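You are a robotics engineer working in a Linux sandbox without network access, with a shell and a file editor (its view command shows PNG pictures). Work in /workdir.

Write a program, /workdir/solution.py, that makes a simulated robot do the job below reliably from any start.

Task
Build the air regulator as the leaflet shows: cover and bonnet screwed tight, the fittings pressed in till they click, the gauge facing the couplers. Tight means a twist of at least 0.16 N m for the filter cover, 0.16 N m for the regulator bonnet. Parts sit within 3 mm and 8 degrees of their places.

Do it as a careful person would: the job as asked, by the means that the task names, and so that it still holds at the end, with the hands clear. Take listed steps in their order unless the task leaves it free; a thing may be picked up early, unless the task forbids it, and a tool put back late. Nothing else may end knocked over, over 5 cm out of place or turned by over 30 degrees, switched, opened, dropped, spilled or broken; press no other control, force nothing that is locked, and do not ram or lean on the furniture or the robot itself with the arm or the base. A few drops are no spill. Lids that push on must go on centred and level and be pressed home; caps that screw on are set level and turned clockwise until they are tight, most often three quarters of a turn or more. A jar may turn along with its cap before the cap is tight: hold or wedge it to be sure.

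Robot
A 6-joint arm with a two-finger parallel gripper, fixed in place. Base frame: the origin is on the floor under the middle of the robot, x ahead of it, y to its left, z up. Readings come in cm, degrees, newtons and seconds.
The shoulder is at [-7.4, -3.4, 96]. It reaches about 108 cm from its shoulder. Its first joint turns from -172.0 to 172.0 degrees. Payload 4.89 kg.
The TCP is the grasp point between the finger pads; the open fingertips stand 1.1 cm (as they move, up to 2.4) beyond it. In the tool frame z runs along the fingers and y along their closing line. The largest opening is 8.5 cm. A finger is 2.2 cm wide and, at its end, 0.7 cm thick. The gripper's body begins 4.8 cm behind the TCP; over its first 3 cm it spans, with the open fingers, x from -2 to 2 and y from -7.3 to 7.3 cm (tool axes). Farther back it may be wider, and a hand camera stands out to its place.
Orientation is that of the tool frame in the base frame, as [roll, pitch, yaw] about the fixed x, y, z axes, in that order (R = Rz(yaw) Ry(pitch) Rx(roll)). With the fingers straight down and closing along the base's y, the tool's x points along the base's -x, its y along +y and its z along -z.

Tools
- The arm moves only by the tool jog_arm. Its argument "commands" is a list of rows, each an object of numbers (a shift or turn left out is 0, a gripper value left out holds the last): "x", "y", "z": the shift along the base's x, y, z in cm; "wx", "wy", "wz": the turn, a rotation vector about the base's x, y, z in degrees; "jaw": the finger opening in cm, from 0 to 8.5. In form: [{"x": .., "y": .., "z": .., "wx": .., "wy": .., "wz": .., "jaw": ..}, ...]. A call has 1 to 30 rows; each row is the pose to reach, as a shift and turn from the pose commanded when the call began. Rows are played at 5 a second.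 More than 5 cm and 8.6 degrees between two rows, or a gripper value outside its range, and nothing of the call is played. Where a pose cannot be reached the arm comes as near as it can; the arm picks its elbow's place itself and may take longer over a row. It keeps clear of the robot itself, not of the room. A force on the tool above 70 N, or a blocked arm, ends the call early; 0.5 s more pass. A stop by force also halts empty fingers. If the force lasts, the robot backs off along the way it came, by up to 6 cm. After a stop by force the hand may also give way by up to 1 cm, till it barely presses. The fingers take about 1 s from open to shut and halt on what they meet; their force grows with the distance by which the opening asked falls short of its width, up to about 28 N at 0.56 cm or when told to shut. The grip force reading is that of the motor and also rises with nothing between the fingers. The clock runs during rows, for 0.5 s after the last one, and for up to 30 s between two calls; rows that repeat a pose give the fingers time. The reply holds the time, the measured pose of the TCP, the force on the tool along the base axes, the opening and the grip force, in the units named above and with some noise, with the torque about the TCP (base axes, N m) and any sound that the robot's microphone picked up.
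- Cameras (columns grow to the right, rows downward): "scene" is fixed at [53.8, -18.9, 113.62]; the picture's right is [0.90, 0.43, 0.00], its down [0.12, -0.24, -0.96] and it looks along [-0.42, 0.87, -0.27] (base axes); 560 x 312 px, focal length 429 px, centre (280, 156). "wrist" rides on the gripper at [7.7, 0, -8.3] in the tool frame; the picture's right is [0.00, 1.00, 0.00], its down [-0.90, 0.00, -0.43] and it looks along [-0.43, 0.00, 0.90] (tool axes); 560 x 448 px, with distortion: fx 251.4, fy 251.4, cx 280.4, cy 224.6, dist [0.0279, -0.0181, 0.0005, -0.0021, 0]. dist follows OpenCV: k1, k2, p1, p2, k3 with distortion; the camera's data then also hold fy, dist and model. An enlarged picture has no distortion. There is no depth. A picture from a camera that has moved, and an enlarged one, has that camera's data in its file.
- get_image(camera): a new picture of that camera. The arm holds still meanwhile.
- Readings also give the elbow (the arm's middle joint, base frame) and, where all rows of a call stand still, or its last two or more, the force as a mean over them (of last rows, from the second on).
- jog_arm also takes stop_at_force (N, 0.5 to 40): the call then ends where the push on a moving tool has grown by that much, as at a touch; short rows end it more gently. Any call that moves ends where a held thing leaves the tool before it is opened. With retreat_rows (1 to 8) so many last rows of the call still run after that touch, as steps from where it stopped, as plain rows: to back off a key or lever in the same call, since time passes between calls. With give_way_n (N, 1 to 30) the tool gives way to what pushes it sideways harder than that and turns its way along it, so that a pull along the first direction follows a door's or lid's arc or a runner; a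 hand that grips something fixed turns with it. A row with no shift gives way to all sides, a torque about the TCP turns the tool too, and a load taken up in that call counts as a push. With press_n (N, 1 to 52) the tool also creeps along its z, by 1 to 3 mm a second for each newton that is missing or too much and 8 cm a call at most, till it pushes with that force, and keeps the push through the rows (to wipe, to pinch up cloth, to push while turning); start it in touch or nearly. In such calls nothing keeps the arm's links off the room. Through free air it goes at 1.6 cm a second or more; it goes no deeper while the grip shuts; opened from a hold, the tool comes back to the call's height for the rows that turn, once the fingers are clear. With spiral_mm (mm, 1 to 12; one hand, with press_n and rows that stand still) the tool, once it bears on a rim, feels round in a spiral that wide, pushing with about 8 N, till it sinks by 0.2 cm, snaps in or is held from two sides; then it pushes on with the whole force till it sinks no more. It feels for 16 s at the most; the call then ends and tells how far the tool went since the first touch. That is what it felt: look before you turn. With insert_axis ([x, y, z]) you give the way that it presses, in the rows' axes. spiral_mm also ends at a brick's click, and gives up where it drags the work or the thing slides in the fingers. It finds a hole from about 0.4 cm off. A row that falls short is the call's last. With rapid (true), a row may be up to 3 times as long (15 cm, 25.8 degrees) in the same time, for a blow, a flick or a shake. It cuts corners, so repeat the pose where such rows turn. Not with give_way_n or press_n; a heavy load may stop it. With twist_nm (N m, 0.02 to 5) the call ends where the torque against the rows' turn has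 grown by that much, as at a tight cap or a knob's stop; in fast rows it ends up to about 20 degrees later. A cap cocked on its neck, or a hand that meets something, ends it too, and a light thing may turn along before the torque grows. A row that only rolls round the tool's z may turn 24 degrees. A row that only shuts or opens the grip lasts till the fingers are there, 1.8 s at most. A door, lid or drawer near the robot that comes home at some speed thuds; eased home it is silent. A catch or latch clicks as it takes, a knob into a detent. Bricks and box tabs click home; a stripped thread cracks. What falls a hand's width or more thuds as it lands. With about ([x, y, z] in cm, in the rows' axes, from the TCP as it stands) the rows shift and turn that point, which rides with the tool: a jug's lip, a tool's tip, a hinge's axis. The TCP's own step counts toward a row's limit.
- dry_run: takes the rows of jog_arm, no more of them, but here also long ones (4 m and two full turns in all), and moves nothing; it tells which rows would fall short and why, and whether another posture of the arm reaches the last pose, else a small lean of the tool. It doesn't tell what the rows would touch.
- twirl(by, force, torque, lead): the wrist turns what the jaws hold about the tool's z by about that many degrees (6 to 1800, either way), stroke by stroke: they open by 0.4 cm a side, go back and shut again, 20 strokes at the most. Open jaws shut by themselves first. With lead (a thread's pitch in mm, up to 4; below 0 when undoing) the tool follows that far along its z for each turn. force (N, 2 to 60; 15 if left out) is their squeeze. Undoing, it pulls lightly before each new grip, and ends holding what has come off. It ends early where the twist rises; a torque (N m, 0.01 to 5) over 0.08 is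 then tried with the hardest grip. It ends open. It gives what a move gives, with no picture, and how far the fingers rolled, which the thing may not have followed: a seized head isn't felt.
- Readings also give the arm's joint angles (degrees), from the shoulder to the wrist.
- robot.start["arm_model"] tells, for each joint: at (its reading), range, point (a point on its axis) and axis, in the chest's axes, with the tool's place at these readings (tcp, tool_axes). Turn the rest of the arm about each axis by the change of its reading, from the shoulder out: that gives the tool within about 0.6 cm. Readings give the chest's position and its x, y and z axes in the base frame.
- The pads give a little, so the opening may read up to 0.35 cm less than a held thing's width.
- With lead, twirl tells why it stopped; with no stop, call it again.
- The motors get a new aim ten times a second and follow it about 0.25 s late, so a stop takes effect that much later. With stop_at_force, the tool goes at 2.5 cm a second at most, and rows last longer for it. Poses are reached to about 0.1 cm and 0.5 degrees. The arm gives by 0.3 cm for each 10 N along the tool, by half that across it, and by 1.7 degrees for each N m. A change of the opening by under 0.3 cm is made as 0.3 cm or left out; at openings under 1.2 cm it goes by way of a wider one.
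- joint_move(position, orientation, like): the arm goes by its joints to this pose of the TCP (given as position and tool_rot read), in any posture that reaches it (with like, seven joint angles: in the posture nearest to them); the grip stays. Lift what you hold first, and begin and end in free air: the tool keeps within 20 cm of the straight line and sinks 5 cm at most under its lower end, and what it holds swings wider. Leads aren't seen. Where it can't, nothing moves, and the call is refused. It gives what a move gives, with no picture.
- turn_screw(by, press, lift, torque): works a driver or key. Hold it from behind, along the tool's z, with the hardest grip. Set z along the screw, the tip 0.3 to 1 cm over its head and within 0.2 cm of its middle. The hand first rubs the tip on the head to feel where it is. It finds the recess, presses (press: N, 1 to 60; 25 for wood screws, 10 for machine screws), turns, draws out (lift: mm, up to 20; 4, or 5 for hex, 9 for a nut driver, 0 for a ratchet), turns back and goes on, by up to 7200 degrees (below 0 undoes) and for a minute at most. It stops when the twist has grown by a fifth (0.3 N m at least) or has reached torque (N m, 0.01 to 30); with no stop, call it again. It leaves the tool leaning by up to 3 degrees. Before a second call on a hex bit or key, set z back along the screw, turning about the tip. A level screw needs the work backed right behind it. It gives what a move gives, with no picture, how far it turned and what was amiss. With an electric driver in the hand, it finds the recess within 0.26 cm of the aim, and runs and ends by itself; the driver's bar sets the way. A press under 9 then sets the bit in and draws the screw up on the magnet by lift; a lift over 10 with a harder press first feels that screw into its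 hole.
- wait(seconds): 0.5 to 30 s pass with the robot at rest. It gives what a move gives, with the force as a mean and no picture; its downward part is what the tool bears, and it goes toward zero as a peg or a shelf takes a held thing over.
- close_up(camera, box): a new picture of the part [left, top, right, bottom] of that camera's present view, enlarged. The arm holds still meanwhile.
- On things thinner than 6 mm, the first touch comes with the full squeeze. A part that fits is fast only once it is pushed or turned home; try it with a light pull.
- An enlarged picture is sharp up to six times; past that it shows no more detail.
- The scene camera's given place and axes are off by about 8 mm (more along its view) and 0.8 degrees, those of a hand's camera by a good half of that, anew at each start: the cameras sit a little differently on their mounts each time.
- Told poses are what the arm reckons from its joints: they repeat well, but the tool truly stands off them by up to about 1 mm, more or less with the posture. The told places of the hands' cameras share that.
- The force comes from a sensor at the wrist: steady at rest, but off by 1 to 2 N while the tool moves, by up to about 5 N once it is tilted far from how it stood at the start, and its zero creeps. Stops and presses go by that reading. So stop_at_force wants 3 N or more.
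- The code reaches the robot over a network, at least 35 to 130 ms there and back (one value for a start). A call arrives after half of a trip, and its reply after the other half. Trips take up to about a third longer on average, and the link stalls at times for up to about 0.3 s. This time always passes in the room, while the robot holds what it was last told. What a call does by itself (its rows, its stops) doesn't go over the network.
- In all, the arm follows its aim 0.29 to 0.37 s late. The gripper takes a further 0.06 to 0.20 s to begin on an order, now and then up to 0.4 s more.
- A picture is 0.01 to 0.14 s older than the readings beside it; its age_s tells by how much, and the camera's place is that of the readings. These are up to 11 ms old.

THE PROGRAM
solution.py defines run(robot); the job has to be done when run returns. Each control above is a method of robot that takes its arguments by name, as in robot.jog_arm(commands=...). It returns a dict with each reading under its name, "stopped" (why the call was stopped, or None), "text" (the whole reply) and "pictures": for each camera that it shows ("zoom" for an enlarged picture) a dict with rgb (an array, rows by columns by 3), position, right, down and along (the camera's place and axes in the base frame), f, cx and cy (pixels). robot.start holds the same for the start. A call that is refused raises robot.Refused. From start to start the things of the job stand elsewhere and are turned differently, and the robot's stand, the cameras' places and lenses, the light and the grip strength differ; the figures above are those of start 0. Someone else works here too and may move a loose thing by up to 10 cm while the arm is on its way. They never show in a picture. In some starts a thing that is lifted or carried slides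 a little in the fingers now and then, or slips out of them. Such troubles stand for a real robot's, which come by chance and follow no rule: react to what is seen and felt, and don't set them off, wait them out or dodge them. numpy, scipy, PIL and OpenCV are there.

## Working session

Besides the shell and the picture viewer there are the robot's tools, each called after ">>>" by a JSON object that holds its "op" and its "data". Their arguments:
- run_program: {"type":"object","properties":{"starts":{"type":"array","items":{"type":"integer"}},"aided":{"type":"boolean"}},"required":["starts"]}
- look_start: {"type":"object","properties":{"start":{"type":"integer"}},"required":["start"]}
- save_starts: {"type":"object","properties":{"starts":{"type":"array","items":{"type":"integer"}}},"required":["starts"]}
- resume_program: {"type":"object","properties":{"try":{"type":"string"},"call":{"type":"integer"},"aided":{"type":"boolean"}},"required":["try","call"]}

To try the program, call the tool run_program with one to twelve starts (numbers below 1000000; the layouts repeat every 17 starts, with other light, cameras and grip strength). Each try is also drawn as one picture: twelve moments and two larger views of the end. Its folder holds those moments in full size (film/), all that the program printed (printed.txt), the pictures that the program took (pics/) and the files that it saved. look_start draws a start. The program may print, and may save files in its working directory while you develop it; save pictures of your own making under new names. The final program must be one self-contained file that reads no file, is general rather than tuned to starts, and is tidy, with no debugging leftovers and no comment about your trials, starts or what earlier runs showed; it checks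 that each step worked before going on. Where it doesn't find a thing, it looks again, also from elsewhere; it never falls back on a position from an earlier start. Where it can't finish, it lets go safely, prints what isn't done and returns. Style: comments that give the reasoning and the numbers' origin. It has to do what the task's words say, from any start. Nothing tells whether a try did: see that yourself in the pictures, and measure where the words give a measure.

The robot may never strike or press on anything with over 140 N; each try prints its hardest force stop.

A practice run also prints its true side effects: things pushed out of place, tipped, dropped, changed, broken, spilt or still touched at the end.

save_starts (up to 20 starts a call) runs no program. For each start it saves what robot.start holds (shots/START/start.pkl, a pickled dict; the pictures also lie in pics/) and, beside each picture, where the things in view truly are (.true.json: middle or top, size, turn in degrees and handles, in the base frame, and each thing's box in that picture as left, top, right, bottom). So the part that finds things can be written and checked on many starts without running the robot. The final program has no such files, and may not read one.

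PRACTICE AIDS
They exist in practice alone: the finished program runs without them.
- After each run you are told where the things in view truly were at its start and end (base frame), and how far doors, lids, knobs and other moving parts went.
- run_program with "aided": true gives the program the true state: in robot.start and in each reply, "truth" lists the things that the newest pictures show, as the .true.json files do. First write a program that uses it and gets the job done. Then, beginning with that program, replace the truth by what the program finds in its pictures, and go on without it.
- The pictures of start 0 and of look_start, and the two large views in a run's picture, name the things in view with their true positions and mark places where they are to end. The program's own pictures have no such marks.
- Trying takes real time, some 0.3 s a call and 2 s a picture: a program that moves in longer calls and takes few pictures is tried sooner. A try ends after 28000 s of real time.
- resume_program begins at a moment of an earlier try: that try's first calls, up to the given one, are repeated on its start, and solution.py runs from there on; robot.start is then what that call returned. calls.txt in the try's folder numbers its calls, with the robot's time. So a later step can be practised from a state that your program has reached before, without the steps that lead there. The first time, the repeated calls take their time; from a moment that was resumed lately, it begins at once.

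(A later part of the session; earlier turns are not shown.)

>>> {"op": "run_program", "data": {"starts": [0,3,4,5,6,7,8,9,10,11,12,13], "aided": true}}

```text
start 0: the program ran to its end; ended at 35 s after 24 calls; force stops 0; side effects: none; picture: runs/008_start0/film.png
truly, at the start (base frame, cm): filter element middle [35.2, 72.1, 76.0], turned 110.0 degrees; valve plunger middle [32.9, 65.3, 76.5], turned 16.0 degrees; coil spring middle [41.6, 71.1, 75.5], turned -76.0 degrees; hose nipple middle [9.4, 70.8, 74.9], turned -164.0 degrees; red coupler middle [13.7, 76.9, 75.1], turned 119.0 degrees; yellow coupler middle [-0.3, 71.5, 75.1], turned 148.0 degrees; blue coupler middle [5.5, 58.8, 75.1], turned 26.0 degrees; safety valve middle [26.1, 73.7, 74.9], turned -106.0 degrees; pressure gauge middle [21.1, 48.5, 75.1], turned -109.0 degrees; filter cover middle [22.7, 87.4, 76.1], turned 0.0 degrees; regulator bonnet middle [47.1, 54.2, 75.9], turned -6.0 degrees
truly, at the end (base frame, cm): filter element middle [35.2, 72.1, 76.0], turned 110.0 degrees; valve plunger middle [32.9, 65.3, 76.5], turned 16.0 degrees; coil spring middle [41.6, 71.1, 75.5], turned -76.0 degrees; hose nipple middle [9.4, 70.8, 74.9], turned -164.0 degrees; red coupler middle [13.7, 76.9, 75.1], turned 119.0 degrees; yellow coupler middle [-0.3, 71.5, 75.1], turned 148.0 degrees; blue coupler middle [5.5, 58.8, 75.1], turned 26.0 degrees; safety valve middle [26.1, 73.7, 74.9], turned -106.0 degrees; pressure gauge middle [21.1, 48.5, 75.1], turned -109.0 degrees; filter cover middle [22.7, 87.4, 76.1], turned 0.0 degrees; regulator bonnet middle [47.1, 54.2, 75.9], turned -6.0 degrees; leaflet middle [40.7, 91.4, 87.3], turned -45.0 degrees; wooden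 stand middle [4.6, 78.8, 75.1], turned -45.0 degrees; regulator block middle [21.9, 64.3, 75.9], turned -45.0 degrees; wooden stand middle [36.4, 47.0, 75.1], turned -45.0 degrees
None 15 3.9 [0.01 0.01 0.03] [ 0.01  0.14 -0.  ] [-0.1  0.  -0.1 -0.1 -0.1 -0.1]
(array([22.65165295, 65.27640563, 76.6       ]), -45.495351781680654, np.float64(0.11078315592691189))
None 12 3.4 [-0.01  0.03  0.02] [ 0.08  0.06 -0.1 ] [-0.1 -0.   0.  -0.  -0.1  0. ]
None 14 3.8 [-0.01 -0.01  0.02] [-0.07 -0.21 -0.  ] [ 0.1 -0.   0.1  0.   0.2  0.1]
None 14 3.8 [0.02 0.03 0.02] [-0.06 -0.08 -0.  ] [ 0.   0.  -0.1 -0.1  0.   0. ]
None 12 3.3 [-0.03 -0.01  0.06] [-0.12 -0.11 -0.12] [ 0.1 -0.1 -0.1 -0.3  0.3  0.2]
unreachable
unreachable
None 8 2.6 [ 0.   -0.05  0.02] [-0.   -0.14 -0.22] [ 0.  -0.   0.2 -0.   0.2  0.3]
None 7 2.3 [ 0.01  0.01 -0.01] [0.21 0.07 0.07] [-0.  -0.1  0.2  0.3 -0.2 -0.1]
None 6 2.2 [0.01 0.01 0.06] [ 0.14 -0.   -0.02] [-0.1  0.  -0.  -0.1 -0.1 -0.1]
None 7 2.4 [0.02 0.02 0.02] [ 0.15 -0.13  0.09] [-0.1 -0.   0.1  0.2  0.  -0.1]
None 6 2.1 [-0.07 -0.06  0.02] [-0.18 -0.14 -0.28] [ 0.  -0.   0.1 -0.   0.2  0.3]
None 7 2.4 [-0.06 -0.02  0.04] [-0.21 -0.08 -0.16] [ 0.1  0.1 -0.2 -0.3  0.2  0.3]
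unreachable
None 8 2.6 [-0.05 -0.06  0.02] [-0.22 -0.04 -0.07] [ 0.1 -0.1  0.  -0.2  0.1  0. ]

start 3: the program crashed; ended at 10 s after 6 calls; force stops 0; side effects: none; picture: runs/008_start3/film.png
truly, at the start (base frame, cm): filter element middle [28.1, 97.2, 76.0], turned -69.0 degrees; valve plunger middle [36.6, 45.0, 76.5], turned -98.0 degrees; coil spring middle [37.8, 77.4, 75.5], turned 7.0 degrees; hose nipple middle [10.7, 66.1, 74.9], turned 21.0 degrees; red coupler middle [20.3, 89.1, 75.1], turned -117.0 degrees; yellow coupler middle [42.7, 63.6, 75.1], turned -116.0 degrees; blue coupler middle [49.6, 66.1, 75.1], turned 88.0 degrees; safety valve middle [66.5, 50.5, 74.9], turned -24.0 degrees; pressure gauge middle [53.6, 48.1, 75.1], turned 90.0 degrees; filter cover middle [29.5, 78.7, 76.1], turned 49.0 degrees; regulator bonnet middle [47.2, 56.3, 75.9], turned -20.0 degrees
truly, at the end (base frame, cm): filter element middle [28.1, 97.2, 76.0], turned -69.0 degrees; valve plunger middle [36.6, 45.0, 76.5], turned -98.0 degrees; coil spring middle [37.8, 77.4, 75.5], turned 7.0 degrees; hose nipple middle [10.7, 66.1, 74.9], turned 21.0 degrees; red coupler middle [20.3, 89.1, 75.1], turned -117.0 degrees; yellow coupler middle [42.7, 63.6, 75.1], turned -116.0 degrees; blue coupler middle [49.6, 66.1, 75.1], turned 88.0 degrees; safety valve middle [66.5, 50.5, 74.9], turned -24.0 degrees; pressure gauge middle [53.6, 48.1, 75.1], turned 90.0 degrees; filter cover middle [29.5, 78.7, 76.1], turned 49.0 degrees; regulator bonnet middle [47.2, 56.3, 75.9], turned -20.0 degrees
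None 12 3.3 [ 0.08 -0.05 -0.01] [-0.21  0.08  0.  ] [-0.   0.1 -0.2 -0.3  0.1 -0.1]
None
None 7 2.4 [-0.01 -0.04  0.03] [ 0.12 -0.07  0.2 ] [-0.1 -0.1  0.1  0.1 -0.1 -0.3]
None
None 14 3.8 [-0.02 -0.    0.02] [-0.15  0.16 -0.  ] [ 0.   0.2 -0.3 -0.3 -0.1  0. ]
None
Traceback (most recent call last):
  File "solution.py", line 269, in run
    c=b[0]; u=heading(b[1]); back=b[1]-90
      ~^^^
TypeError: 'NoneType' object is not subscriptable

start 4: the program crashed; ended at 9 s after 6 calls; force stops 0; side effects: none; picture: runs/008_start4/film.png
truly, at the start (base frame, cm): filter element middle [13.2, 95.1, 76.0], turned 8.0 degrees; valve plunger middle [28.6, 43.6, 76.5], turned 22.0 degrees; coil spring middle [50.7, 37.0, 75.5], turned -111.0 degrees; hose nipple middle [22.8, 90.6, 74.9], turned 29.0 degrees; red coupler middle [35.4, 80.5, 75.1], turned -172.0 degrees; yellow coupler middle [18.5, 84.2, 75.1], turned -137.0 degrees; blue coupler middle [48.5, 63.0, 75.1], turned -72.0 degrees; safety valve middle [38.3, 69.9, 74.9], turned 128.0 degrees; pressure gauge middle [41.7, 28.4, 75.1], turned 171.0 degrees; filter cover middle [6.1, 68.5, 76.1], turned 141.0 degrees; regulator bonnet middle [25.5, 34.7, 75.9], turned -50.0 degrees; regulator block middle [29.0, 64.3, 75.9], turned -45.0 degrees; wooden stand middle [43.5, 47.0, 75.1], turned -45.0 degrees; wooden stand middle [11.7, 78.8, 75.1], turned -45.0 degrees
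truly, at the end (base frame, cm): filter element middle [13.2, 95.1, 76.0], turned 8.0 degrees; valve plunger middle [28.6, 43.6, 76.5], turned 22.0 degrees; coil spring middle [50.7, 37.0, 75.5], turned -111.0 degrees; hose nipple middle [22.8, 90.6, 74.9], turned 29.0 degrees; red coupler middle [35.4, 80.5, 75.1], turned -172.0 degrees; yellow coupler middle [18.5, 84.2, 75.1], turned -137.0 degrees; blue coupler middle [48.5, 63.0, 75.1], turned -72.0 degrees; safety valve middle [38.3, 69.9, 74.9], turned 128.0 degrees; pressure gauge middle [41.7, 28.4, 75.1], turned 171.0 degrees; filter cover middle [6.1, 68.5, 76.1], turned 141.0 degrees; regulator bonnet middle [25.5, 34.7, 75.9], turned -50.0 degrees
None 7 2.3 [-0.02 -0.06 -0.01] [ 0.14 -0.01  0.1 ] [-0.1 -0.1  0.2  0.2 -0.1 -0.3]
None
None 7 2.5 [-0.02 -0.03 -0.05] [ 0.15 -0.17  0.  ] [-0.2 -0.2  0.2  0.3 -0.2 -0.1]
None
None 14 4.0 [-0.02  0.02 -0.01] [-0.16 -0.15  0.  ] [ 0.2  0.1 -0.1 -0.1  0.3  0.1]
None
Traceback (most recent call last):
  File "solution.py", line 269, in run
    c=b[0]; u=heading(b[1]); back=b[1]-90
      ~^^^
TypeError: 'NoneType' object is not subscriptable

start 5: the program ran to its end; ended at 35 s after 24 calls; force stops 0; side effects: none; picture: runs/008_start5/film.png
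truly, at the start (base frame, cm): filter element middle [37.8, 42.7, 76.0], turned 30.0 degrees; valve plunger middle [40.1, 64.9, 76.5], turned 163.0 degrees; coil spring middle [60.8, 25.7, 75.5], turned -32.0 degrees; hose nipple middle [40.1, 84.2, 75.0], turned -38.0 degrees; red coupler middle [8.2, 72.5, 75.1], turned 89.0 degrees; yellow coupler middle [27.5, 48.3, 75.1], turned -101.0 degrees; blue coupler middle [59.0, 44.2, 75.1], turned -35.0 degrees; safety valve middle [42.6, 35.4, 74.9], turned -173.0 degrees; pressure gauge middle [57.9, 53.1, 75.1], turned -140.0 degrees; filter cover middle [32.0, 75.3, 76.1], turned 50.0 degrees; regulator bonnet middle [50.0, 63.9, 75.9], turned 141.0 degrees; wooden stand middle [22.3, 68.2, 75.1], turned -45.0 degrees; regulator block middle [39.6, 53.7, 75.9], turned -45.0 degrees
truly, at the end (base frame, cm): filter element middle [37.8, 42.7, 76.0], turned 30.0 degrees; valve plunger middle [40.1, 64.9, 76.5], turned 163.0 degrees; coil spring middle [60.8, 25.7, 75.5], turned -32.0 degrees; hose nipple middle [40.1, 84.2, 75.0], turned -38.0 degrees; red coupler middle [8.2, 72.5, 75.1], turned 89.0 degrees; yellow coupler middle [27.5, 48.3, 75.1], turned -101.0 degrees; blue coupler middle [59.0, 44.2, 75.1], turned -35.0 degrees; safety valve middle [42.6, 35.4, 74.9], turned -173.0 degrees; pressure gauge middle [57.9, 53.1, 75.1], turned -140.0 degrees; filter cover middle [32.0, 75.3, 76.1], turned 50.0 degrees; regulator bonnet middle [50.0, 63.9, 75.9], turned 141.0 degrees; wooden stand middle [22.3, 68.2, 75.1], turned -45.0 degrees; leaflet middle [58.2, 82.0, 87.3], turned -52.0 degrees; regulator block middle [39.6, 53.7, 75.9], turned -45.0 degrees
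None 9 2.8 [ 0.05 -0.    0.02] [0.15 0.13 0.  ] [-0.1  0.  -0.1 -0.2 -0.2 -0.1]
(array([39.76873347, 53.09276566, 76.6       ]), -45.36218110149311, np.float64(0.2949782278955511))
None 12 3.5 [ 0.01  0.03 -0.  ] [ 0.14 -0.03  0.16] [ 0.  -0.   0.1  0.1  0.  -0.2]
None 14 3.9 [-0.    0.05 -0.  ] [-0.07  0.07 -0.04] [ 0.1  0.1 -0.1 -0.1  0.   0.1]
None 14 3.8 [ 0.01  0.05 -0.  ] [-0.08  0.06  0.16] [-0.   0.1 -0.2 -0.2  0.  -0.1]
None 12 3.5 [ 0.   -0.    0.05] [ 0.05  0.19 -0.12] [-0.2 -0.2  0.  -0.3 -0.2  0.1]
None 8 2.7 [-0.02 -0.03  0.03] [0.07 0.07 0.05] [ 0.  -0.   0.1 -0.  -0.1 -0.1]
None 6 2.3 [0.04 0.01 0.01] [0.07 0.21 0.03] [-0.1 -0.  -0.1 -0.2 -0.2 -0.1]
None 7 2.4 [ 0.03 -0.01 -0.01] [0.07 0.21 0.03] [-0.1  0.1 -0.2 -0.2 -0.2 -0.1]
None 7 2.5 [-0.01  0.05  0.01] [0.16 0.12 0.16] [-0.  -0.1 -0.  -0.1 -0.2 -0.3]
None 5 2.1 [0.   0.01 0.03] [ 0.08  0.06 -0.13] [-0.1 -0.1 -0.  -0.1 -0.1  0. ]
None 8 2.7 [0.   0.05 0.07] [-0.16  0.12  0.14] [-0.   0.1 -0.3 -0.5  0.  -0.2]
None 6 2.4 [-0.03  0.02  0.05] [ 0.18 -0.08 -0.08] [ 0.  -0.2  0.3  0.3 -0.1  0.1]

start 6: the program ran to its end; ended at 34 s after 24 calls; force stops 0; side effects: none; picture: runs/008_start6/film.png
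truly, at the start (base frame, cm): filter element middle [35.5, 72.8, 76.0], turned -152.0 degrees; valve plunger middle [25.6, 54.9, 76.5], turned -56.0 degrees; coil spring middle [39.3, 67.6, 75.5], turned 95.0 degrees; hose nipple middle [24.3, 78.9, 74.9], turned 15.0 degrees; red coupler middle [26.3, 62.5, 75.1], turned -45.0 degrees; yellow coupler middle [13.3, 54.0, 75.1], turned 73.0 degrees; blue coupler middle [66.8, 46.6, 75.1], turned 106.0 degrees; safety valve middle [58.3, 53.8, 74.9], turned 139.0 degrees; pressure gauge middle [66.2, 27.3, 75.1], turned 144.0 degrees; filter cover middle [20.4, 48.9, 76.1], turned -49.0 degrees; regulator bonnet middle [49.4, 25.7, 75.9], turned 80.0 degrees; wooden stand middle [21.3, 70.8, 75.1], turned -50.0 degrees; regulator block middle [39.6, 53.7, 75.9], turned -45.0 degrees
truly, at the end (base frame, cm): filter element middle [35.5, 72.8, 76.0], turned -152.0 degrees; valve plunger middle [25.6, 54.9, 76.5], turned -56.0 degrees; coil spring middle [39.3, 67.6, 75.5], turned 95.0 degrees; hose nipple middle [24.3, 78.9, 74.9], turned 15.0 degrees; red coupler middle [26.3, 62.5, 75.1], turned -45.0 degrees; yellow coupler middle [13.3, 54.0, 75.1], turned 73.0 degrees; blue coupler middle [66.8, 46.6, 75.1], turned 106.0 degrees; safety valve middle [58.3, 53.8, 74.9], turned 139.0 degrees; pressure gauge middle [66.2, 27.3, 75.1], turned 144.0 degrees; filter cover middle [20.4, 48.9, 76.1], turned -49.0 degrees; regulator bonnet middle [49.4, 25.7, 75.9], turned 80.0 degrees; wooden stand middle [21.3, 70.8, 75.1], turned -50.0 degrees; regulator block middle [39.6, 53.7, 75.9], turned -45.0 degrees; leaflet middle [64.5, 76.6, 87.3], turned -43.0 degrees
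None 10 2.9 [ 0.04 -0.06 -0.02] [ 0.08  0.21 -0.1 ] [-0.1  0.  -0.  -0.1 -0.2  0. ]
(array([38.89692354, 53.67645256, 76.6       ]), -44.325418812488266, np.float64(0.13094956940829405))
None 12 3.4 [-0.01 -0.01 -0.  ] [-0.02 -0.14 -0.07] [ 0.  -0.1  0.1  0.1  0.1  0.1]
None 14 3.8 [-0.05  0.02 -0.02] [-0.21 -0.07  0.23] [ 0.1  0.  -0.1 -0.1  0.2 -0.1]
None 14 3.8 [ 0.01 -0.01  0.01] [0.06 0.08 0.13] [-0.   0.   0.   0.  -0.1 -0.2]
None 12 3.4 [-0.01 -0.02 -0.01] [ 0.06  0.06 -0.22] [ 0.1 -0.  -0.1 -0.   0.1  0.2]
None 8 2.6 [-0.1  -0.01  0.08] [ 0.21  0.07 -0.1 ] [-0.  -0.2  0.3  0.3 -0.2  0.1]
None 6 2.2 [-0.04 -0.05  0.03] [ 0.21  0.21 -0.12] [-0.1 -0.1  0.2  0.1 -0.2  0. ]
None 7 2.3 [ 0.01 -0.03  0.02] [ 0.21  0.21 -0.12] [-0.1  0.1 -0.1 -0.2 -0.3 -0. ]
None 7 2.5 [-0.06 -0.02 -0.02] [-0.06  0.08  0.  ] [-0.   0.   0.  -0.1  0.  -0. ]
None 3 1.5 [ 0.    0.02 -0.03] [-0.07  0.07 -0.1 ] [-0.   0.1 -0.1 -0.1  0.   0.1]
None 12 3.4 [-0.04  0.    0.02] [-0.12 -0.07 -0.36] [ 0.1  0.  -0.1 -0.2  0.1  0.4]
None 7 2.4 [ 0.02 -0.07  0.03] [-0.07  0.13 -0.18] [-0.1 -0.1  0.1 -0.1 -0.1  0.2]

start 7: the program ran to its end; ended at 32 s after 24 calls; force stops 0; side effects: none; picture: runs/008_start7/film.png
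truly, at the start (base frame, cm): filter element middle [75.8, 27.8, 76.0], turned -136.0 degrees; valve plunger middle [46.4, 36.2, 76.5], turned -175.0 degrees; coil spring middle [64.1, 25.1, 75.5], turned 5.0 degrees; hose nipple middle [69.0, 33.9, 74.9], turned -162.0 degrees; red coupler middle [75.7, 47.9, 75.1], turned -163.0 degrees; yellow coupler middle [64.5, 40.1, 75.1], turned -117.0 degrees; blue coupler middle [69.2, 16.4, 75.1], turned -5.0 degrees; safety valve middle [44.0, 19.8, 74.9], turned 144.0 degrees; pressure gauge middle [64.4, 5.7, 75.1], turned -123.0 degrees; filter cover middle [73.6, 41.1, 76.1], turned -42.0 degrees; regulator bonnet middle [74.1, 8.8, 75.9], turned 7.0 degrees; regulator block middle [56.0, 25.0, 75.9], turned -90.0 degrees; wooden stand middle [54.0, 2.5, 75.1], turned -90.0 degrees; leaflet middle [91.5, 22.6, 87.3], turned -93.0 degrees; wooden stand middle [54.0, 47.5, 75.1], turned -90.0 degrees
truly, at the end (base frame, cm): filter element middle [75.8, 27.8, 76.0], turned -136.0 degrees; valve plunger middle [46.4, 36.2, 76.5], turned -175.0 degrees; coil spring middle [64.1, 25.1, 75.5], turned 5.0 degrees; hose nipple middle [69.0, 33.9, 74.9], turned -162.0 degrees; red coupler middle [75.7, 47.9, 75.1], turned -163.0 degrees; yellow coupler middle [64.5, 40.1, 75.1], turned -117.0 degrees; blue coupler middle [69.2, 16.4, 75.1], turned -5.0 degrees; safety valve middle [44.0, 19.8, 74.9], turned 144.0 degrees; pressure gauge middle [64.4, 5.7, 75.1], turned -123.0 degrees; filter cover middle [73.6, 41.1, 76.1], turned -42.0 degrees; regulator bonnet middle [74.1, 8.8, 75.9], turned 7.0 degrees; leaflet middle [91.5, 22.6, 87.3], turned -93.0 degrees; wooden stand middle [54.0, 47.5, 75.1], turned -90.0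 degrees; regulator block middle [56.0, 25.0, 75.9], turned -90.0 degrees
None 9 2.7 [-0.04 -0.01  0.04] [ 0.01  0.14 -0.1 ] [-0.1 -0.1 -0.1 -0.2 -0.1  0. ]
(array([56.09666409, 23.97723903, 76.6       ]), -90.83164288364705, np.float64(0.026903652640352493))
None 7 2.4 [ 0.04 -0.03  0.01] [ 0.04 -0.31  0.03] [ 0.  -0.2  0.2  0.3  0.  -0.1]
None 14 3.7 [-0.02  0.02  0.01] [-0.1  -0.2  -0.07] [ 0.  -0.1  0.1  0.1  0.1  0.1]
None 14 3.7 [0.01 0.04 0.02] [-0.1  -0.02  0.03] [ 0.  -0.   0.  -0.   0.1 -0. ]
None 12 3.4 [ 0.04 -0.02  0.02] [ 0.08  0.1  -0.11] [-0.1 -0.  -0.1 -0.2 -0.1 -0. ]
None 8 2.5 [0.01 0.02 0.02] [-0.1   0.    0.15] [ 0.   0.  -0.1 -0.1  0.1 -0.1]
None 7 2.6 [0.01 0.   0.  ] [ 0.   -0.    0.13] [ 0.1 -0.   0.   0.   0.  -0.1]
None 7 2.4 [ 0.01 -0.01 -0.01] [ 0.   -0.    0.13] [-0.1 -0.1  0.   0.  -0.  -0.1]
None 7 2.3 [-0.01  0.05  0.01] [-0.21  0.08 -0.06] [ 0.1  0.  -0.1 -0.2  0.2  0.2]
None 3 1.5 [-0.02 -0.03 -0.04] [ 0.02 -0.1  -0.13] [ 0.  -0.1  0.2  0.1  0.   0.1]
None 6 2.2 [ 0.02 -0.01 -0.02] [ 0.14  0.17 -0.03] [-0.1  0.1 -0.1 -0.1 -0.2 -0.2]
None 8 2.5 [-0.04 -0.   -0.01] [-0.1   0.17 -0.18] [-0.   0.1 -0.2 -0.3  0.   0.1]

start 8: the program ran to its end; ended at 33 s after 24 calls; force stops 0; side effects: none; picture: runs/008_start8/film.png
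truly, at the start (base frame, cm): filter element middle [20.7, 75.7, 76.0], turned -17.0 degrees; valve plunger middle [26.2, 68.4, 76.5], turned -56.0 degrees; coil spring middle [57.4, 38.7, 75.5], turned -168.0 degrees; hose nipple middle [26.8, 75.4, 74.9], turned -130.0 degrees; red coupler middle [37.6, 63.8, 75.1], turned -50.0 degrees; yellow coupler middle [37.2, 77.3, 75.1], turned 80.0 degrees; blue coupler middle [32.3, 41.2, 75.1], turned -93.0 degrees; safety valve middle [49.9, 48.3, 74.9], turned -48.0 degrees; pressure gauge middle [22.6, 47.7, 75.1], turned 65.0 degrees; filter cover middle [0.0, 63.1, 76.1], turned 42.0 degrees; regulator bonnet middle [57.7, 50.0, 75.9], turned -160.0 degrees; regulator block middle [32.5, 53.7, 75.9], turned -45.0 degrees; wooden stand middle [15.2, 68.2, 75.1], turned -45.0 degrees
truly, at the end (base frame, cm): filter element middle [20.7, 75.7, 76.0], turned -17.0 degrees; valve plunger middle [26.2, 68.4, 76.5], turned -56.0 degrees; coil spring middle [57.4, 38.7, 75.5], turned -168.0 degrees; hose nipple middle [26.8, 75.4, 74.9], turned -130.0 degrees; red coupler middle [37.6, 63.8, 75.1], turned -50.0 degrees; yellow coupler middle [37.2, 77.3, 75.1], turned 80.0 degrees; blue coupler middle [32.3, 41.2, 75.1], turned -93.0 degrees; safety valve middle [49.9, 48.3, 74.9], turned -48.0 degrees; pressure gauge middle [22.6, 47.7, 75.1], turned 65.0 degrees; filter cover middle [0.0, 63.1, 76.1], turned 42.0 degrees; regulator bonnet middle [57.7, 50.0, 75.9], turned -160.0 degrees; wooden stand middle [15.2, 68.2, 75.1], turned -45.0 degrees; regulator block middle [32.5, 53.7, 75.9], turned -45.0 degrees; leaflet middle [54.3, 82.6, 87.3], turned -46.0 degrees
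None 7 2.3 [ 0.04 -0.01 -0.02] [ 0.16  0.28 -0.  ] [-0.1  0.  -0.2 -0.2 -0.2 -0.1]
(array([32.4408366 , 54.34150905, 76.6       ]), -44.30695715253142, np.float64(0.09646383584458462))
None 13 3.7 [-0.04 -0.03 -0.  ] [ 0.   -0.   -0.19] [ 0.  -0.1  0.1 -0.   0.   0.2]
None 14 3.9 [-0.02 -0.04  0.01] [0.   0.   0.11] [ 0.  -0.1  0.1  0.1  0.  -0.1]
None 14 3.8 [-0.04 -0.01  0.02] [-0.08  0.06 -0.19] [ 0.  -0.   0.  -0.1  0.   0.2]
None 12 3.4 [-0.01 -0.03 -0.02] [-0.16 -0.3  -0.12] [ 0.2  0.1 -0.   0.1  0.5  0.1]
None 8 2.7 [-0.05  0.03  0.03] [ 0.14  0.   -0.01] [ 0.  -0.1  0.1  0.2  0.   0.1]
None 7 2.5 [ 0.02 -0.03  0.03] [ 0.14  0.   -0.01] [-0.  -0.1  0.1  0.1 -0.1 -0.1]
None 7 2.4 [-0.    0.    0.02] [ 0.14  0.   -0.01] [-0.  -0.1  0.1  0.  -0.1 -0. ]
None 7 2.4 [-0.02 -0.02  0.03] [-0.01 -0.14 -0.11] [ 0.1 -0.1  0.1  0.1  0.1  0.2]
None 9 2.9 [-0.08 -0.   -0.01] [-0.09 -0.18 -0.  ] [ 0.1 -0.   0.1 -0.1  0.2  0.1]
None 3 1.6 [-0.05  0.01  0.02] [-0.07 -0.19 -0.23] [ 0.  -0.   0.2  0.1  0.1  0.3]
None 2 1.6 [ 0.    0.03 -0.03] [-0.   -0.   -0.01] [0.1 0.  0.1 0.1 0.  0.1]

start 9: the program ran to its end; ended at 34 s after 24 calls; force stops 0; side effects: none; picture: runs/008_start9/film.png
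truly, at the start (base frame, cm): filter element middle [17.7, 80.2, 76.0], turned -97.0 degrees; valve plunger middle [52.3, 45.3, 76.5], turned -38.0 degrees; coil spring middle [37.4, 74.1, 75.5], turned 52.0 degrees; hose nipple middle [30.5, 81.7, 74.9], turned -104.0 degrees; red coupler middle [8.4, 64.9, 75.1], turned 130.0 degrees; yellow coupler middle [26.9, 41.7, 75.1], turned 18.0 degrees; blue coupler middle [18.4, 49.3, 75.1], turned 47.0 degrees; safety valve middle [14.9, 55.9, 74.9], turned 131.0 degrees; pressure gauge middle [35.0, 38.6, 75.1], turned 157.0 degrees; filter cover middle [30.1, 71.5, 76.1], turned 165.0 degrees; regulator bonnet middle [44.5, 44.7, 75.9], turned 138.0 degrees; wooden stand middle [11.7, 71.8, 75.1], turned -45.0 degrees; regulator block middle [29.0, 57.3, 75.9], turned -45.0 degrees
truly, at the end (base frame, cm): filter element middle [17.7, 80.2, 76.0], turned -97.0 degrees; valve plunger middle [52.3, 45.3, 76.5], turned -38.0 degrees; coil spring middle [37.4, 74.1, 75.5], turned 52.0 degrees; hose nipple middle [30.5, 81.7, 74.9], turned -104.0 degrees; red coupler middle [8.4, 64.9, 75.1], turned 130.0 degrees; yellow coupler middle [26.9, 41.7, 75.1], turned 18.0 degrees; blue coupler middle [18.4, 49.3, 75.1], turned 47.0 degrees; safety valve middle [14.9, 55.9, 74.9], turned 131.0 degrees; pressure gauge middle [35.0, 38.6, 75.1], turned 157.0 degrees; filter cover middle [30.1, 71.5, 76.1], turned 165.0 degrees; regulator bonnet middle [44.5, 44.7, 75.9], turned 138.0 degrees; wooden stand middle [11.7, 71.8, 75.1], turned -45.0 degrees; regulator block middle [29.0, 57.3, 75.9], turned -45.0 degrees; leaflet middle [56.8, 80.1, 87.3], turned -45.0 degrees
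None 10 3.0 [ 0.06 -0.04  0.01] [ 0.07 -0.07  0.2 ] [-0.  -0.1 -0.   0.1  0.  -0.3]
(array([28.22998366, 57.61757402, 76.6       ]), -45.01948523287358, np.float64(0.07111598840440848))
None 12 3.5 [-0.    0.02 -0.01] [0.11 0.2  0.02] [-0.1  0.   0.   0.  -0.2 -0.1]
None 14 3.9 [-0.03  0.04  0.01] [ 0.14 -0.14  0.12] [ 0.1 -0.1  0.2  0.3  0.   0. ]
None 14 3.8 [ 0.05  0.05 -0.01] [-0.11 -0.16  0.22] [ 0.1  0.1 -0.2 -0.1  0.2 -0.1]
None 12 3.5 [ 0.04  0.02 -0.02] [ 0.07 -0.07 -0.28] [ 0.   0.1 -0.1  0.1  0.1  0.3]
None 8 3.0 [0.02 0.04 0.04] [-0.07  0.07 -0.08] [ 0.   0.3 -0.6 -0.4 -0.1  0. ]
None 6 2.3 [ 0.04 -0.03  0.04] [-0.    0.14 -0.09] [-0.1  0.1 -0.1 -0.2 -0.1  0.1]
None 7 2.4 [ 0.03  0.01 -0.02] [ 0.07 -0.21 -0.07] [ 0.1 -0.1  0.1  0.3 -0.   0.1]
None 5 2.1 [-0.03  0.04 -0.01] [-0.21  0.07  0.27] [ 0.1  0.2 -0.2 -0.3  0.1 -0.2]
None 7 2.5 [0.01 0.03 0.04] [-0.16 -0.15  0.07] [ 0.1  0.1 -0.1 -0.2  0.3  0.1]
None 6 2.3 [ 0.   -0.01 -0.01] [-0.28  0.12  0.13] [ 0.   0.1 -0.3 -0.5  0.  -0.1]
None 4 1.8 [-0.05  0.02  0.03] [-0.12 -0.08  0.05] [ 0.1  0.1 -0.2 -0.1  0.1 -0.1]

start 10: the program ran to its end; ended at 31 s after 24 calls; force stops 0; side effects: none; picture: runs/008_start10/film.png
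truly, at the start (base frame, cm): filter element middle [34.6, 63.8, 76.0], turned 121.0 degrees; valve plunger middle [65.7, 41.9, 76.5], turned -22.0 degrees; coil spring middle [37.4, 72.5, 75.5], turned 109.0 degrees; hose nipple middle [31.2, 77.4, 74.9], turned 48.0 degrees; red coupler middle [10.6, 49.9, 75.1], turned -167.0 degrees; yellow coupler middle [21.8, 47.5, 75.1], turned -158.0 degrees; blue coupler middle [23.7, 40.5, 75.1], turned -173.0 degrees; safety valve middle [25.1, 36.8, 74.9], turned 145.0 degrees; pressure gauge middle [42.0, 57.6, 75.1], turned -169.0 degrees; filter cover middle [16.1, 56.1, 76.1], turned -120.0 degrees; regulator bonnet middle [52.7, 47.0, 75.9], turned -116.0 degrees; cylinder liner middle [75.7, 15.6, 76.5], turned -45.0 degrees; wooden stand middle [43.5, 40.0, 75.1], turned -45.0 degrees; valve plate middle [84.9, 9.9, 74.5], turned -48.0 degrees
truly, at the end (base frame, cm): filter element middle [34.6, 63.8, 76.0], turned 121.0 degrees; valve plunger middle [65.7, 41.9, 76.5], turned -22.0 degrees; coil spring middle [37.4, 72.5, 75.5], turned 109.0 degrees; hose nipple middle [31.2, 77.4, 74.9], turned 48.0 degrees; red coupler middle [10.6, 49.9, 75.1], turned -167.0 degrees; yellow coupler middle [21.8, 47.5, 75.1], turned -158.0 degrees; blue coupler middle [23.7, 40.5, 75.1], turned -173.0 degrees; safety valve middle [25.1, 36.8, 74.9], turned 145.0 degrees; pressure gauge middle [42.0, 57.6, 75.1], turned -169.0 degrees; filter cover middle [16.1, 56.1, 76.1], turned -120.0 degrees; regulator bonnet middle [52.7, 47.0, 75.9], turned -116.0 degrees; regulator block middle [29.0, 57.3, 75.9], turned -45.0 degrees; wooden stand middle [11.7, 71.8, 75.1], turned -45.0 degrees; wooden stand middle [43.5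, 40.0, 75.1], turned -45.0 degrees; leaflet middle [53.0, 80.8, 87.3], turned -49.0 degrees
None 6 2.1 [-0.01  0.01  0.01] [-0. -0.  0.] [ 0. -0.  0.  0.  0.  0.]
(array([29.13158394, 57.01290292, 76.6       ]), -45.325396229392204, np.float64(0.1939263778906256))
None 12 3.4 [-0.04  0.02  0.04] [ 0.14 -0.03  0.13] [-0.  -0.   0.   0.1 -0.1 -0. ]
None 14 3.7 [-0.04  0.    0.02] [-0.   -0.    0.03] [ 0.1 -0.1 -0.   0.   0.   0. ]
None 14 3.7 [ 0.   -0.02  0.06] [-0.2  -0.11 -0.07] [ 0.1  0.  -0.1 -0.1  0.2  0.2]
None 12 3.3 [-0.04 -0.02  0.05] [ 0.    0.   -0.07] [ 0.1 -0.1  0.  -0.   0.1  0.1]
None 8 2.5 [-0.04 -0.02  0.02] [-0.07  0.07 -0.07] [ 0.  -0.  -0.  -0.1 -0.   0. ]
None 7 2.4 [-0.   -0.02 -0.03] [ 0.    0.14 -0.09] [-0.   0.  -0.1 -0.1 -0.1  0. ]
None 7 2.3 [-0.03  0.03  0.02] [ 0.    0.14 -0.09] [ 0.   0.1 -0.2 -0.2 -0.1  0. ]
None 6 2.1 [-0.08  0.02 -0.  ] [0.07 0.07 0.17] [ 0.   0.   0.1  0.  -0.1 -0.2]
None 4 1.7 [-0.01  0.03 -0.  ] [-0.26 -0.18  0.2 ] [ 0.2  0.1 -0.2 -0.1  0.3 -0.1]
None 3 1.5 [-0.04  0.05  0.02] [-0.23 -0.22 -0.13] [ 0.2  0.1 -0.2 -0.2  0.3  0.2]
None 6 2.1 [-0.06 -0.01  0.03] [-0.12 -0.07  0.11] [ 0.1  0.  -0.1 -0.2  0.1  0. ]

start 11: the program ran to its end; ended at 36 s after 24 calls; force stops 0; side effects: none; picture: runs/008_start11/film.png
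truly, at the start (base frame, cm): filter element middle [3.5, 77.1, 76.0], turned 85.0 degrees; valve plunger middle [28.8, 79.9, 76.5], turned 136.0 degrees; coil spring middle [44.0, 60.9, 75.5], turned 55.0 degrees; hose nipple middle [9.3, 91.8, 74.9], turned 84.0 degrees; red coupler middle [5.7, 56.7, 75.1], turned 22.0 degrees; yellow coupler middle [39.4, 66.5, 75.1], turned -28.0 degrees; blue coupler middle [52.3, 37.6, 75.1], turned -96.0 degrees; safety valve middle [22.6, 40.3, 74.9], turned -36.0 degrees; pressure gauge middle [17.1, 60.1, 75.1], turned 65.0 degrees; filter cover middle [-0.8, 61.7, 76.1], turned -179.0 degrees; regulator bonnet middle [60.4, 65.4, 75.9], turned -27.0 degrees; regulator block middle [29.0, 64.3, 75.9], turned -45.0 degrees; wooden stand middle [11.7, 78.8, 75.1], turned -45.0 degrees
truly, at the end (base frame, cm): filter element middle [3.5, 77.1, 76.0], turned 85.0 degrees; valve plunger middle [28.8, 79.9, 76.5], turned 136.0 degrees; coil spring middle [44.0, 60.9, 75.5], turned 55.0 degrees; hose nipple middle [9.3, 91.8, 74.9], turned 84.0 degrees; red coupler middle [5.7, 56.7, 75.1], turned 22.0 degrees; yellow coupler middle [39.4, 66.5, 75.1], turned -28.0 degrees; blue coupler middle [52.3, 37.6, 75.1], turned -96.0 degrees; safety valve middle [22.6, 40.3, 74.9], turned -36.0 degrees; pressure gauge middle [17.1, 60.1, 75.1], turned 65.0 degrees; filter cover middle [-0.8, 61.7, 76.1], turned -179.0 degrees; regulator bonnet middle [60.4, 65.4, 75.9], turned -27.0 degrees; leaflet middle [40.3, 90.1, 87.3], turned -47.0 degrees; regulator block middle [29.0, 64.3, 75.9], turned -45.0 degrees; wooden stand middle [11.7, 78.8, 75.1], turned -45.0 degrees; wooden stand middle [43.5, 47.0, 75.1], turned -45.0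 degrees
None 10 3.0 [0.02 0.   0.  ] [ 0.14 -0.01 -0.1 ] [-0.  -0.1  0.   0.1 -0.1  0.1]
(array([28.12520816, 64.81777681, 76.6       ]), -44.68185830907369, np.float64(0.1736686843524109))
None 12 3.7 [-0.    0.01  0.05] [-0.03  0.22  0.08] [-0.   0.  -0.2 -0.3 -0.2 -0.1]
None 14 4.0 [ 0.   -0.02  0.02] [ 0.21  0.07 -0.12] [-0.  -0.1  0.2  0.2 -0.2  0. ]
None 14 4.0 [0.01 0.03 0.04] [ 0.03 -0.14  0.08] [ 0.1  0.  -0.   0.1  0.1 -0. ]
None 12 3.6 [-0.08 -0.01  0.03] [-0.11 -0.12  0.17] [ 0.1 -0.1  0.   0.   0.  -0.1]
unreachable
None 8 3.0 [-0.04 -0.    0.07] [ 0.28  0.   -0.12] [ 0.  -0.4  0.8  0.7  0.   0.2]
None 7 2.6 [-0.01  0.02  0.03] [ 0.14 -0.14  0.08] [ 0.1 -0.1  0.1  0.2  0.1  0. ]
None 7 2.6 [-0.03 -0.01 -0.01] [ 0.14 -0.14  0.08] [ 0.1 -0.2  0.4  0.4  0.   0. ]
None 7 2.6 [-0.04  0.    0.03] [0.   0.   0.29] [-0.  -0.1  0.1 -0.   0.  -0.2]
None 7 2.6 [-0.02 -0.01  0.02] [ 0.13  0.29 -0.08] [-0.1  0.  -0.2 -0.3 -0.3 -0. ]
None 5 2.3 [-0.05 -0.03  0.02] [ 0.12 -0.19  0.05] [ 0.  -0.2  0.3  0.3  0.1  0.1]
None 4 2.0 [-0.06 -0.05  0.01] [-0.16 -0.15 -0.28] [ 0.1 -0.   0.1  0.1  0.2  0.4]

start 12: the program ran to its end; ended at 34 s after 24 calls; force stops 0; side effects: none; picture: runs/008_start12/film.png
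truly, at the start (base frame, cm): filter element middle [36.0, 72.9, 76.0], turned -107.0 degrees; valve plunger middle [36.0, 34.0, 76.5], turned -14.0 degrees; coil spring middle [33.5, 26.2, 75.5], turned 19.0 degrees; hose nipple middle [6.1, 76.8, 74.9], turned 147.0 degrees; red coupler middle [18.5, 55.9, 75.1], turned -39.0 degrees; yellow coupler middle [40.8, 61.9, 75.1], turned 117.0 degrees; blue coupler middle [56.0, 54.4, 75.1], turned 124.0 degrees; safety valve middle [60.0, 34.5, 74.9], turned 126.0 degrees; pressure gauge middle [51.4, 23.4, 75.1], turned 101.0 degrees; filter cover middle [23.5, 41.4, 76.1], turned -16.0 degrees; regulator bonnet middle [66.8, 46.1, 75.9], turned -27.0 degrees; regulator block middle [32.5, 53.7, 75.9], turned -45.0 degrees; wooden stand middle [15.2, 68.2, 75.1], turned -45.0 degrees
truly, at the end (base frame, cm): filter element middle [36.0, 72.9, 76.0], turned -107.0 degrees; valve plunger middle [36.0, 34.0, 76.5], turned -14.0 degrees; coil spring middle [33.5, 26.2, 75.5], turned 19.0 degrees; hose nipple middle [6.1, 76.8, 74.9], turned 147.0 degrees; red coupler middle [18.5, 55.9, 75.1], turned -39.0 degrees; yellow coupler middle [40.8, 61.9, 75.1], turned 117.0 degrees; blue coupler middle [56.0, 54.4, 75.1], turned 124.0 degrees; safety valve middle [60.0, 34.5, 74.9], turned 126.0 degrees; pressure gauge middle [51.4, 23.4, 75.1], turned 101.0 degrees; filter cover middle [23.5, 41.4, 76.1], turned -16.0 degrees; regulator bonnet middle [66.8, 46.1, 75.9], turned -27.0 degrees; wooden stand middle [15.2, 68.2, 75.1], turned -45.0 degrees; regulator block middle [32.5, 53.7, 75.9], turned -45.0 degrees
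None 8 2.5 [0.02 0.   0.  ] [0.07 0.07 0.1 ] [-0.1 -0.   0.  -0.  -0.1 -0.1]
(array([32.27914805, 53.79932995, 76.6       ]), -44.99975275874769, np.float64(0.28174459455032613))
None 13 3.5 [-0.02  0.03  0.02] [ 0.02  0.14 -0.1 ] [-0.  -0.  -0.1 -0.2 -0.2  0.1]
None 14 3.8 [ 0.01 -0.04  0.01] [ 0.14 -0.14  0.2 ] [-0.1 -0.2  0.2  0.3  0.  -0.3]
None 14 3.7 [-0.01  0.03  0.01] [-0.06 -0.08 -0.1 ] [ 0.1  0.  -0.  -0.1  0.1  0.2]
None 12 3.3 [-0.03 -0.01  0.01] [ 0.13 -0.01 -0.14] [-0.  -0.   0.1  0.1 -0.1  0.1]
None 8 2.6 [-0.04 -0.04  0.02] [ 0.21 -0.21  0.3 ] [ 0.1 -0.4  0.7  0.6  0.2 -0.2]
None 7 2.3 [-0.02 -0.01  0.02] [ 0.14 -0.14 -0.2 ] [-0.  -0.2  0.2  0.2 -0.   0.1]
None 7 2.3 [0.02 0.   0.04] [ 0.14 -0.14 -0.2 ] [-0.1 -0.   0.   0.1 -0.1  0.1]
None 7 2.3 [-0.07  0.03 -0.  ] [-0.09 -0.04  0.32] [ 0.1 -0.   0.   0.   0.1 -0.2]
None 5 1.9 [-0.    0.06 -0.04] [-0.14  0.02 -0.13] [ 0.1  0.1 -0.1 -0.1  0.1  0.2]
None 11 3.3 [-0.04  0.01 -0.04] [-0.09  0.04 -0.02] [-0.   0.1 -0.  -0.1  0.  -0. ]
None 8 2.5 [-0.04 -0.01  0.01] [-0.21 -0.08 -0.06] [ 0.   0.1 -0.1 -0.3  0.1  0.1]

start 13: the program ran to its end; ended at 35 s after 24 calls; force stops 0; side effects: none; picture: runs/008_start13/film.png
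truly, at the start (base frame, cm): filter element middle [40.1, 71.8, 76.0], turned -152.0 degrees; valve plunger middle [39.6, 62.2, 76.5], turned -32.0 degrees; coil spring middle [35.6, 37.1, 75.5], turned -50.0 degrees; hose nipple middle [19.0, 70.9, 74.9], turned -31.0 degrees; red coupler middle [20.3, 38.7, 75.1], turned 173.0 degrees; yellow coupler middle [7.8, 45.2, 75.1], turned 149.0 degrees; blue coupler middle [35.3, 20.3, 75.1], turned 73.0 degrees; safety valve middle [40.3, 28.5, 74.9], turned -96.0 degrees; pressure gauge middle [66.5, 30.0, 75.1], turned 40.0 degrees; filter cover middle [32.0, 86.1, 76.1], turned -1.0 degrees; regulator bonnet middle [59.1, 35.4, 75.9], turned -19.0 degrees; wooden stand middle [50.6, 32.9, 75.1], turned -45.0 degrees; regulator block middle [36.1, 50.2, 75.9], turned -45.0 degrees; wooden stand middle [18.7, 64.7, 75.1], turned -45.0 degrees
truly, at the end (base frame, cm): filter element middle [40.1, 71.8, 76.0], turned -152.0 degrees; valve plunger middle [39.6, 62.2, 76.5], turned -32.0 degrees; coil spring middle [35.6, 37.1, 75.5], turned -50.0 degrees; hose nipple middle [19.0, 70.9, 74.9], turned -31.0 degrees; red coupler middle [20.3, 38.7, 75.1], turned 173.0 degrees; yellow coupler middle [7.8, 45.2, 75.1], turned 149.0 degrees; blue coupler middle [35.3, 20.3, 75.1], turned 73.0 degrees; safety valve middle [40.3, 28.5, 74.9], turned -96.0 degrees; pressure gauge middle [66.5, 30.0, 75.1], turned 40.0 degrees; filter cover middle [32.0, 86.1, 76.1], turned -1.0 degrees; regulator bonnet middle [59.1, 35.4, 75.9], turned -19.0 degrees; wooden stand middle [18.7, 64.7, 75.1], turned -45.0 degrees; regulator block middle [36.1, 50.2, 75.9], turned -45.0 degrees; leaflet middle [60.1, 73.9, 87.3], turned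 -45.0 degrees
None 6 2.1 [ 0.03 -0.02  0.  ] [-0.14  0.01 -0.2 ] [ 0.   0.1 -0.2 -0.2  0.1  0.2]
(array([35.52712803, 50.315376  , 76.6       ]), -44.78754878864859, np.float64(0.17682688561845877))
None 13 3.7 [ 0.   -0.02 -0.05] [-0.02 -0.14  0.09] [0.1 0.  0.1 0.2 0.1 0. ]
None 14 3.9 [-0.03 -0.01 -0.02] [ 0.07 -0.07  0.09] [ 0.  -0.1  0.1  0.1  0.  -0.1]
None 14 3.8 [-0.04 -0.02  0.03] [-0.14 -0.03  0.09] [ 0.1  0.  -0.1 -0.2  0.1  0. ]
None 12 3.4 [-0.01  0.01  0.04] [ 0.01 -0.13  0.03] [0.1 0.1 0.  0.3 0.1 0. ]
None 8 2.7 [-0.01 -0.05  0.03] [ 0.   -0.14  0.  ] [ 0.1 -0.1  0.1  0.1  0.1  0. ]
None 6 2.2 [-0.01 -0.06 -0.01] [ 0.07 -0.07 -0.01] [-0.  -0.   0.1  0.1  0.   0. ]
None 7 2.4 [-0.01 -0.06 -0.06] [ 0.07 -0.07  0.09] [-0.1 -0.1  0.1  0.2 -0.1 -0.1]
None 6 2.3 [-0.05  0.02 -0.04] [-0.14 -0.17  0.22] [ 0.1  0.   0.2  0.2  0.1 -0.1]
None 11 3.2 [-0.03 -0.06 -0.02] [0.14 0.03 0.08] [-0.  -0.1  0.3  0.3 -0.1 -0.1]
None 8 2.6 [ 0.04 -0.05 -0.01] [ 0.1  -0.02  0.09] [-0.1 -0.   0.1  0.1  0.  -0.2]
None 7 2.5 [-0.03 -0.01 -0.06] [-0.17  0.15 -0.1 ] [ 0.   0.2 -0.2 -0.3  0.   0.1]
```

```bash
cd /workdir; ls -l --time-style=full-iso runs/008*/log.pkl; df -h /workdir | tail -1
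```

```text
-rw-r--r-- 1 agent agent 10283501 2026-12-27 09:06:55.119822343 +0000 runs/008_start0/log.pkl
-rw-r--r-- 1 agent agent 10284074 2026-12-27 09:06:48.263822651 +0000 runs/008_start10/log.pkl
-rw-r--r-- 1 agent agent 10284061 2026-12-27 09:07:19.431821251 +0000 runs/008_start11/log.pkl
-rw-r--r-- 1 agent agent 10283065 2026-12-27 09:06:54.227822383 +0000 runs/008_start12/log.pkl
-rw-r--r-- 1 agent agent 10283781 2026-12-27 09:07:22.643821107 +0000 runs/008_start13/log.pkl
-rw-r--r-- 1 agent agent 10283358 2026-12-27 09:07:47.519819990 +0000 runs/008_start5/log.pkl
-rw-r--r-- 1 agent agent 10282921 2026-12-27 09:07:48.499819946 +0000 runs/008_start6/log.pkl
-rw-r--r-- 1 agent agent 10283500 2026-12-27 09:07:19.235821260 +0000 runs/008_start7/log.pkl
-rw-r--r-- 1 agent agent 10283190 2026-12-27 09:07:20.791821190 +0000 runs/008_start8/log.pkl
-rw-r--r-- 1 agent agent 10283338 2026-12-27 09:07:44.975820104 +0000 runs/008_start9/log.pkl
/dev/vda        252G  1.7G   80G   3% /
```

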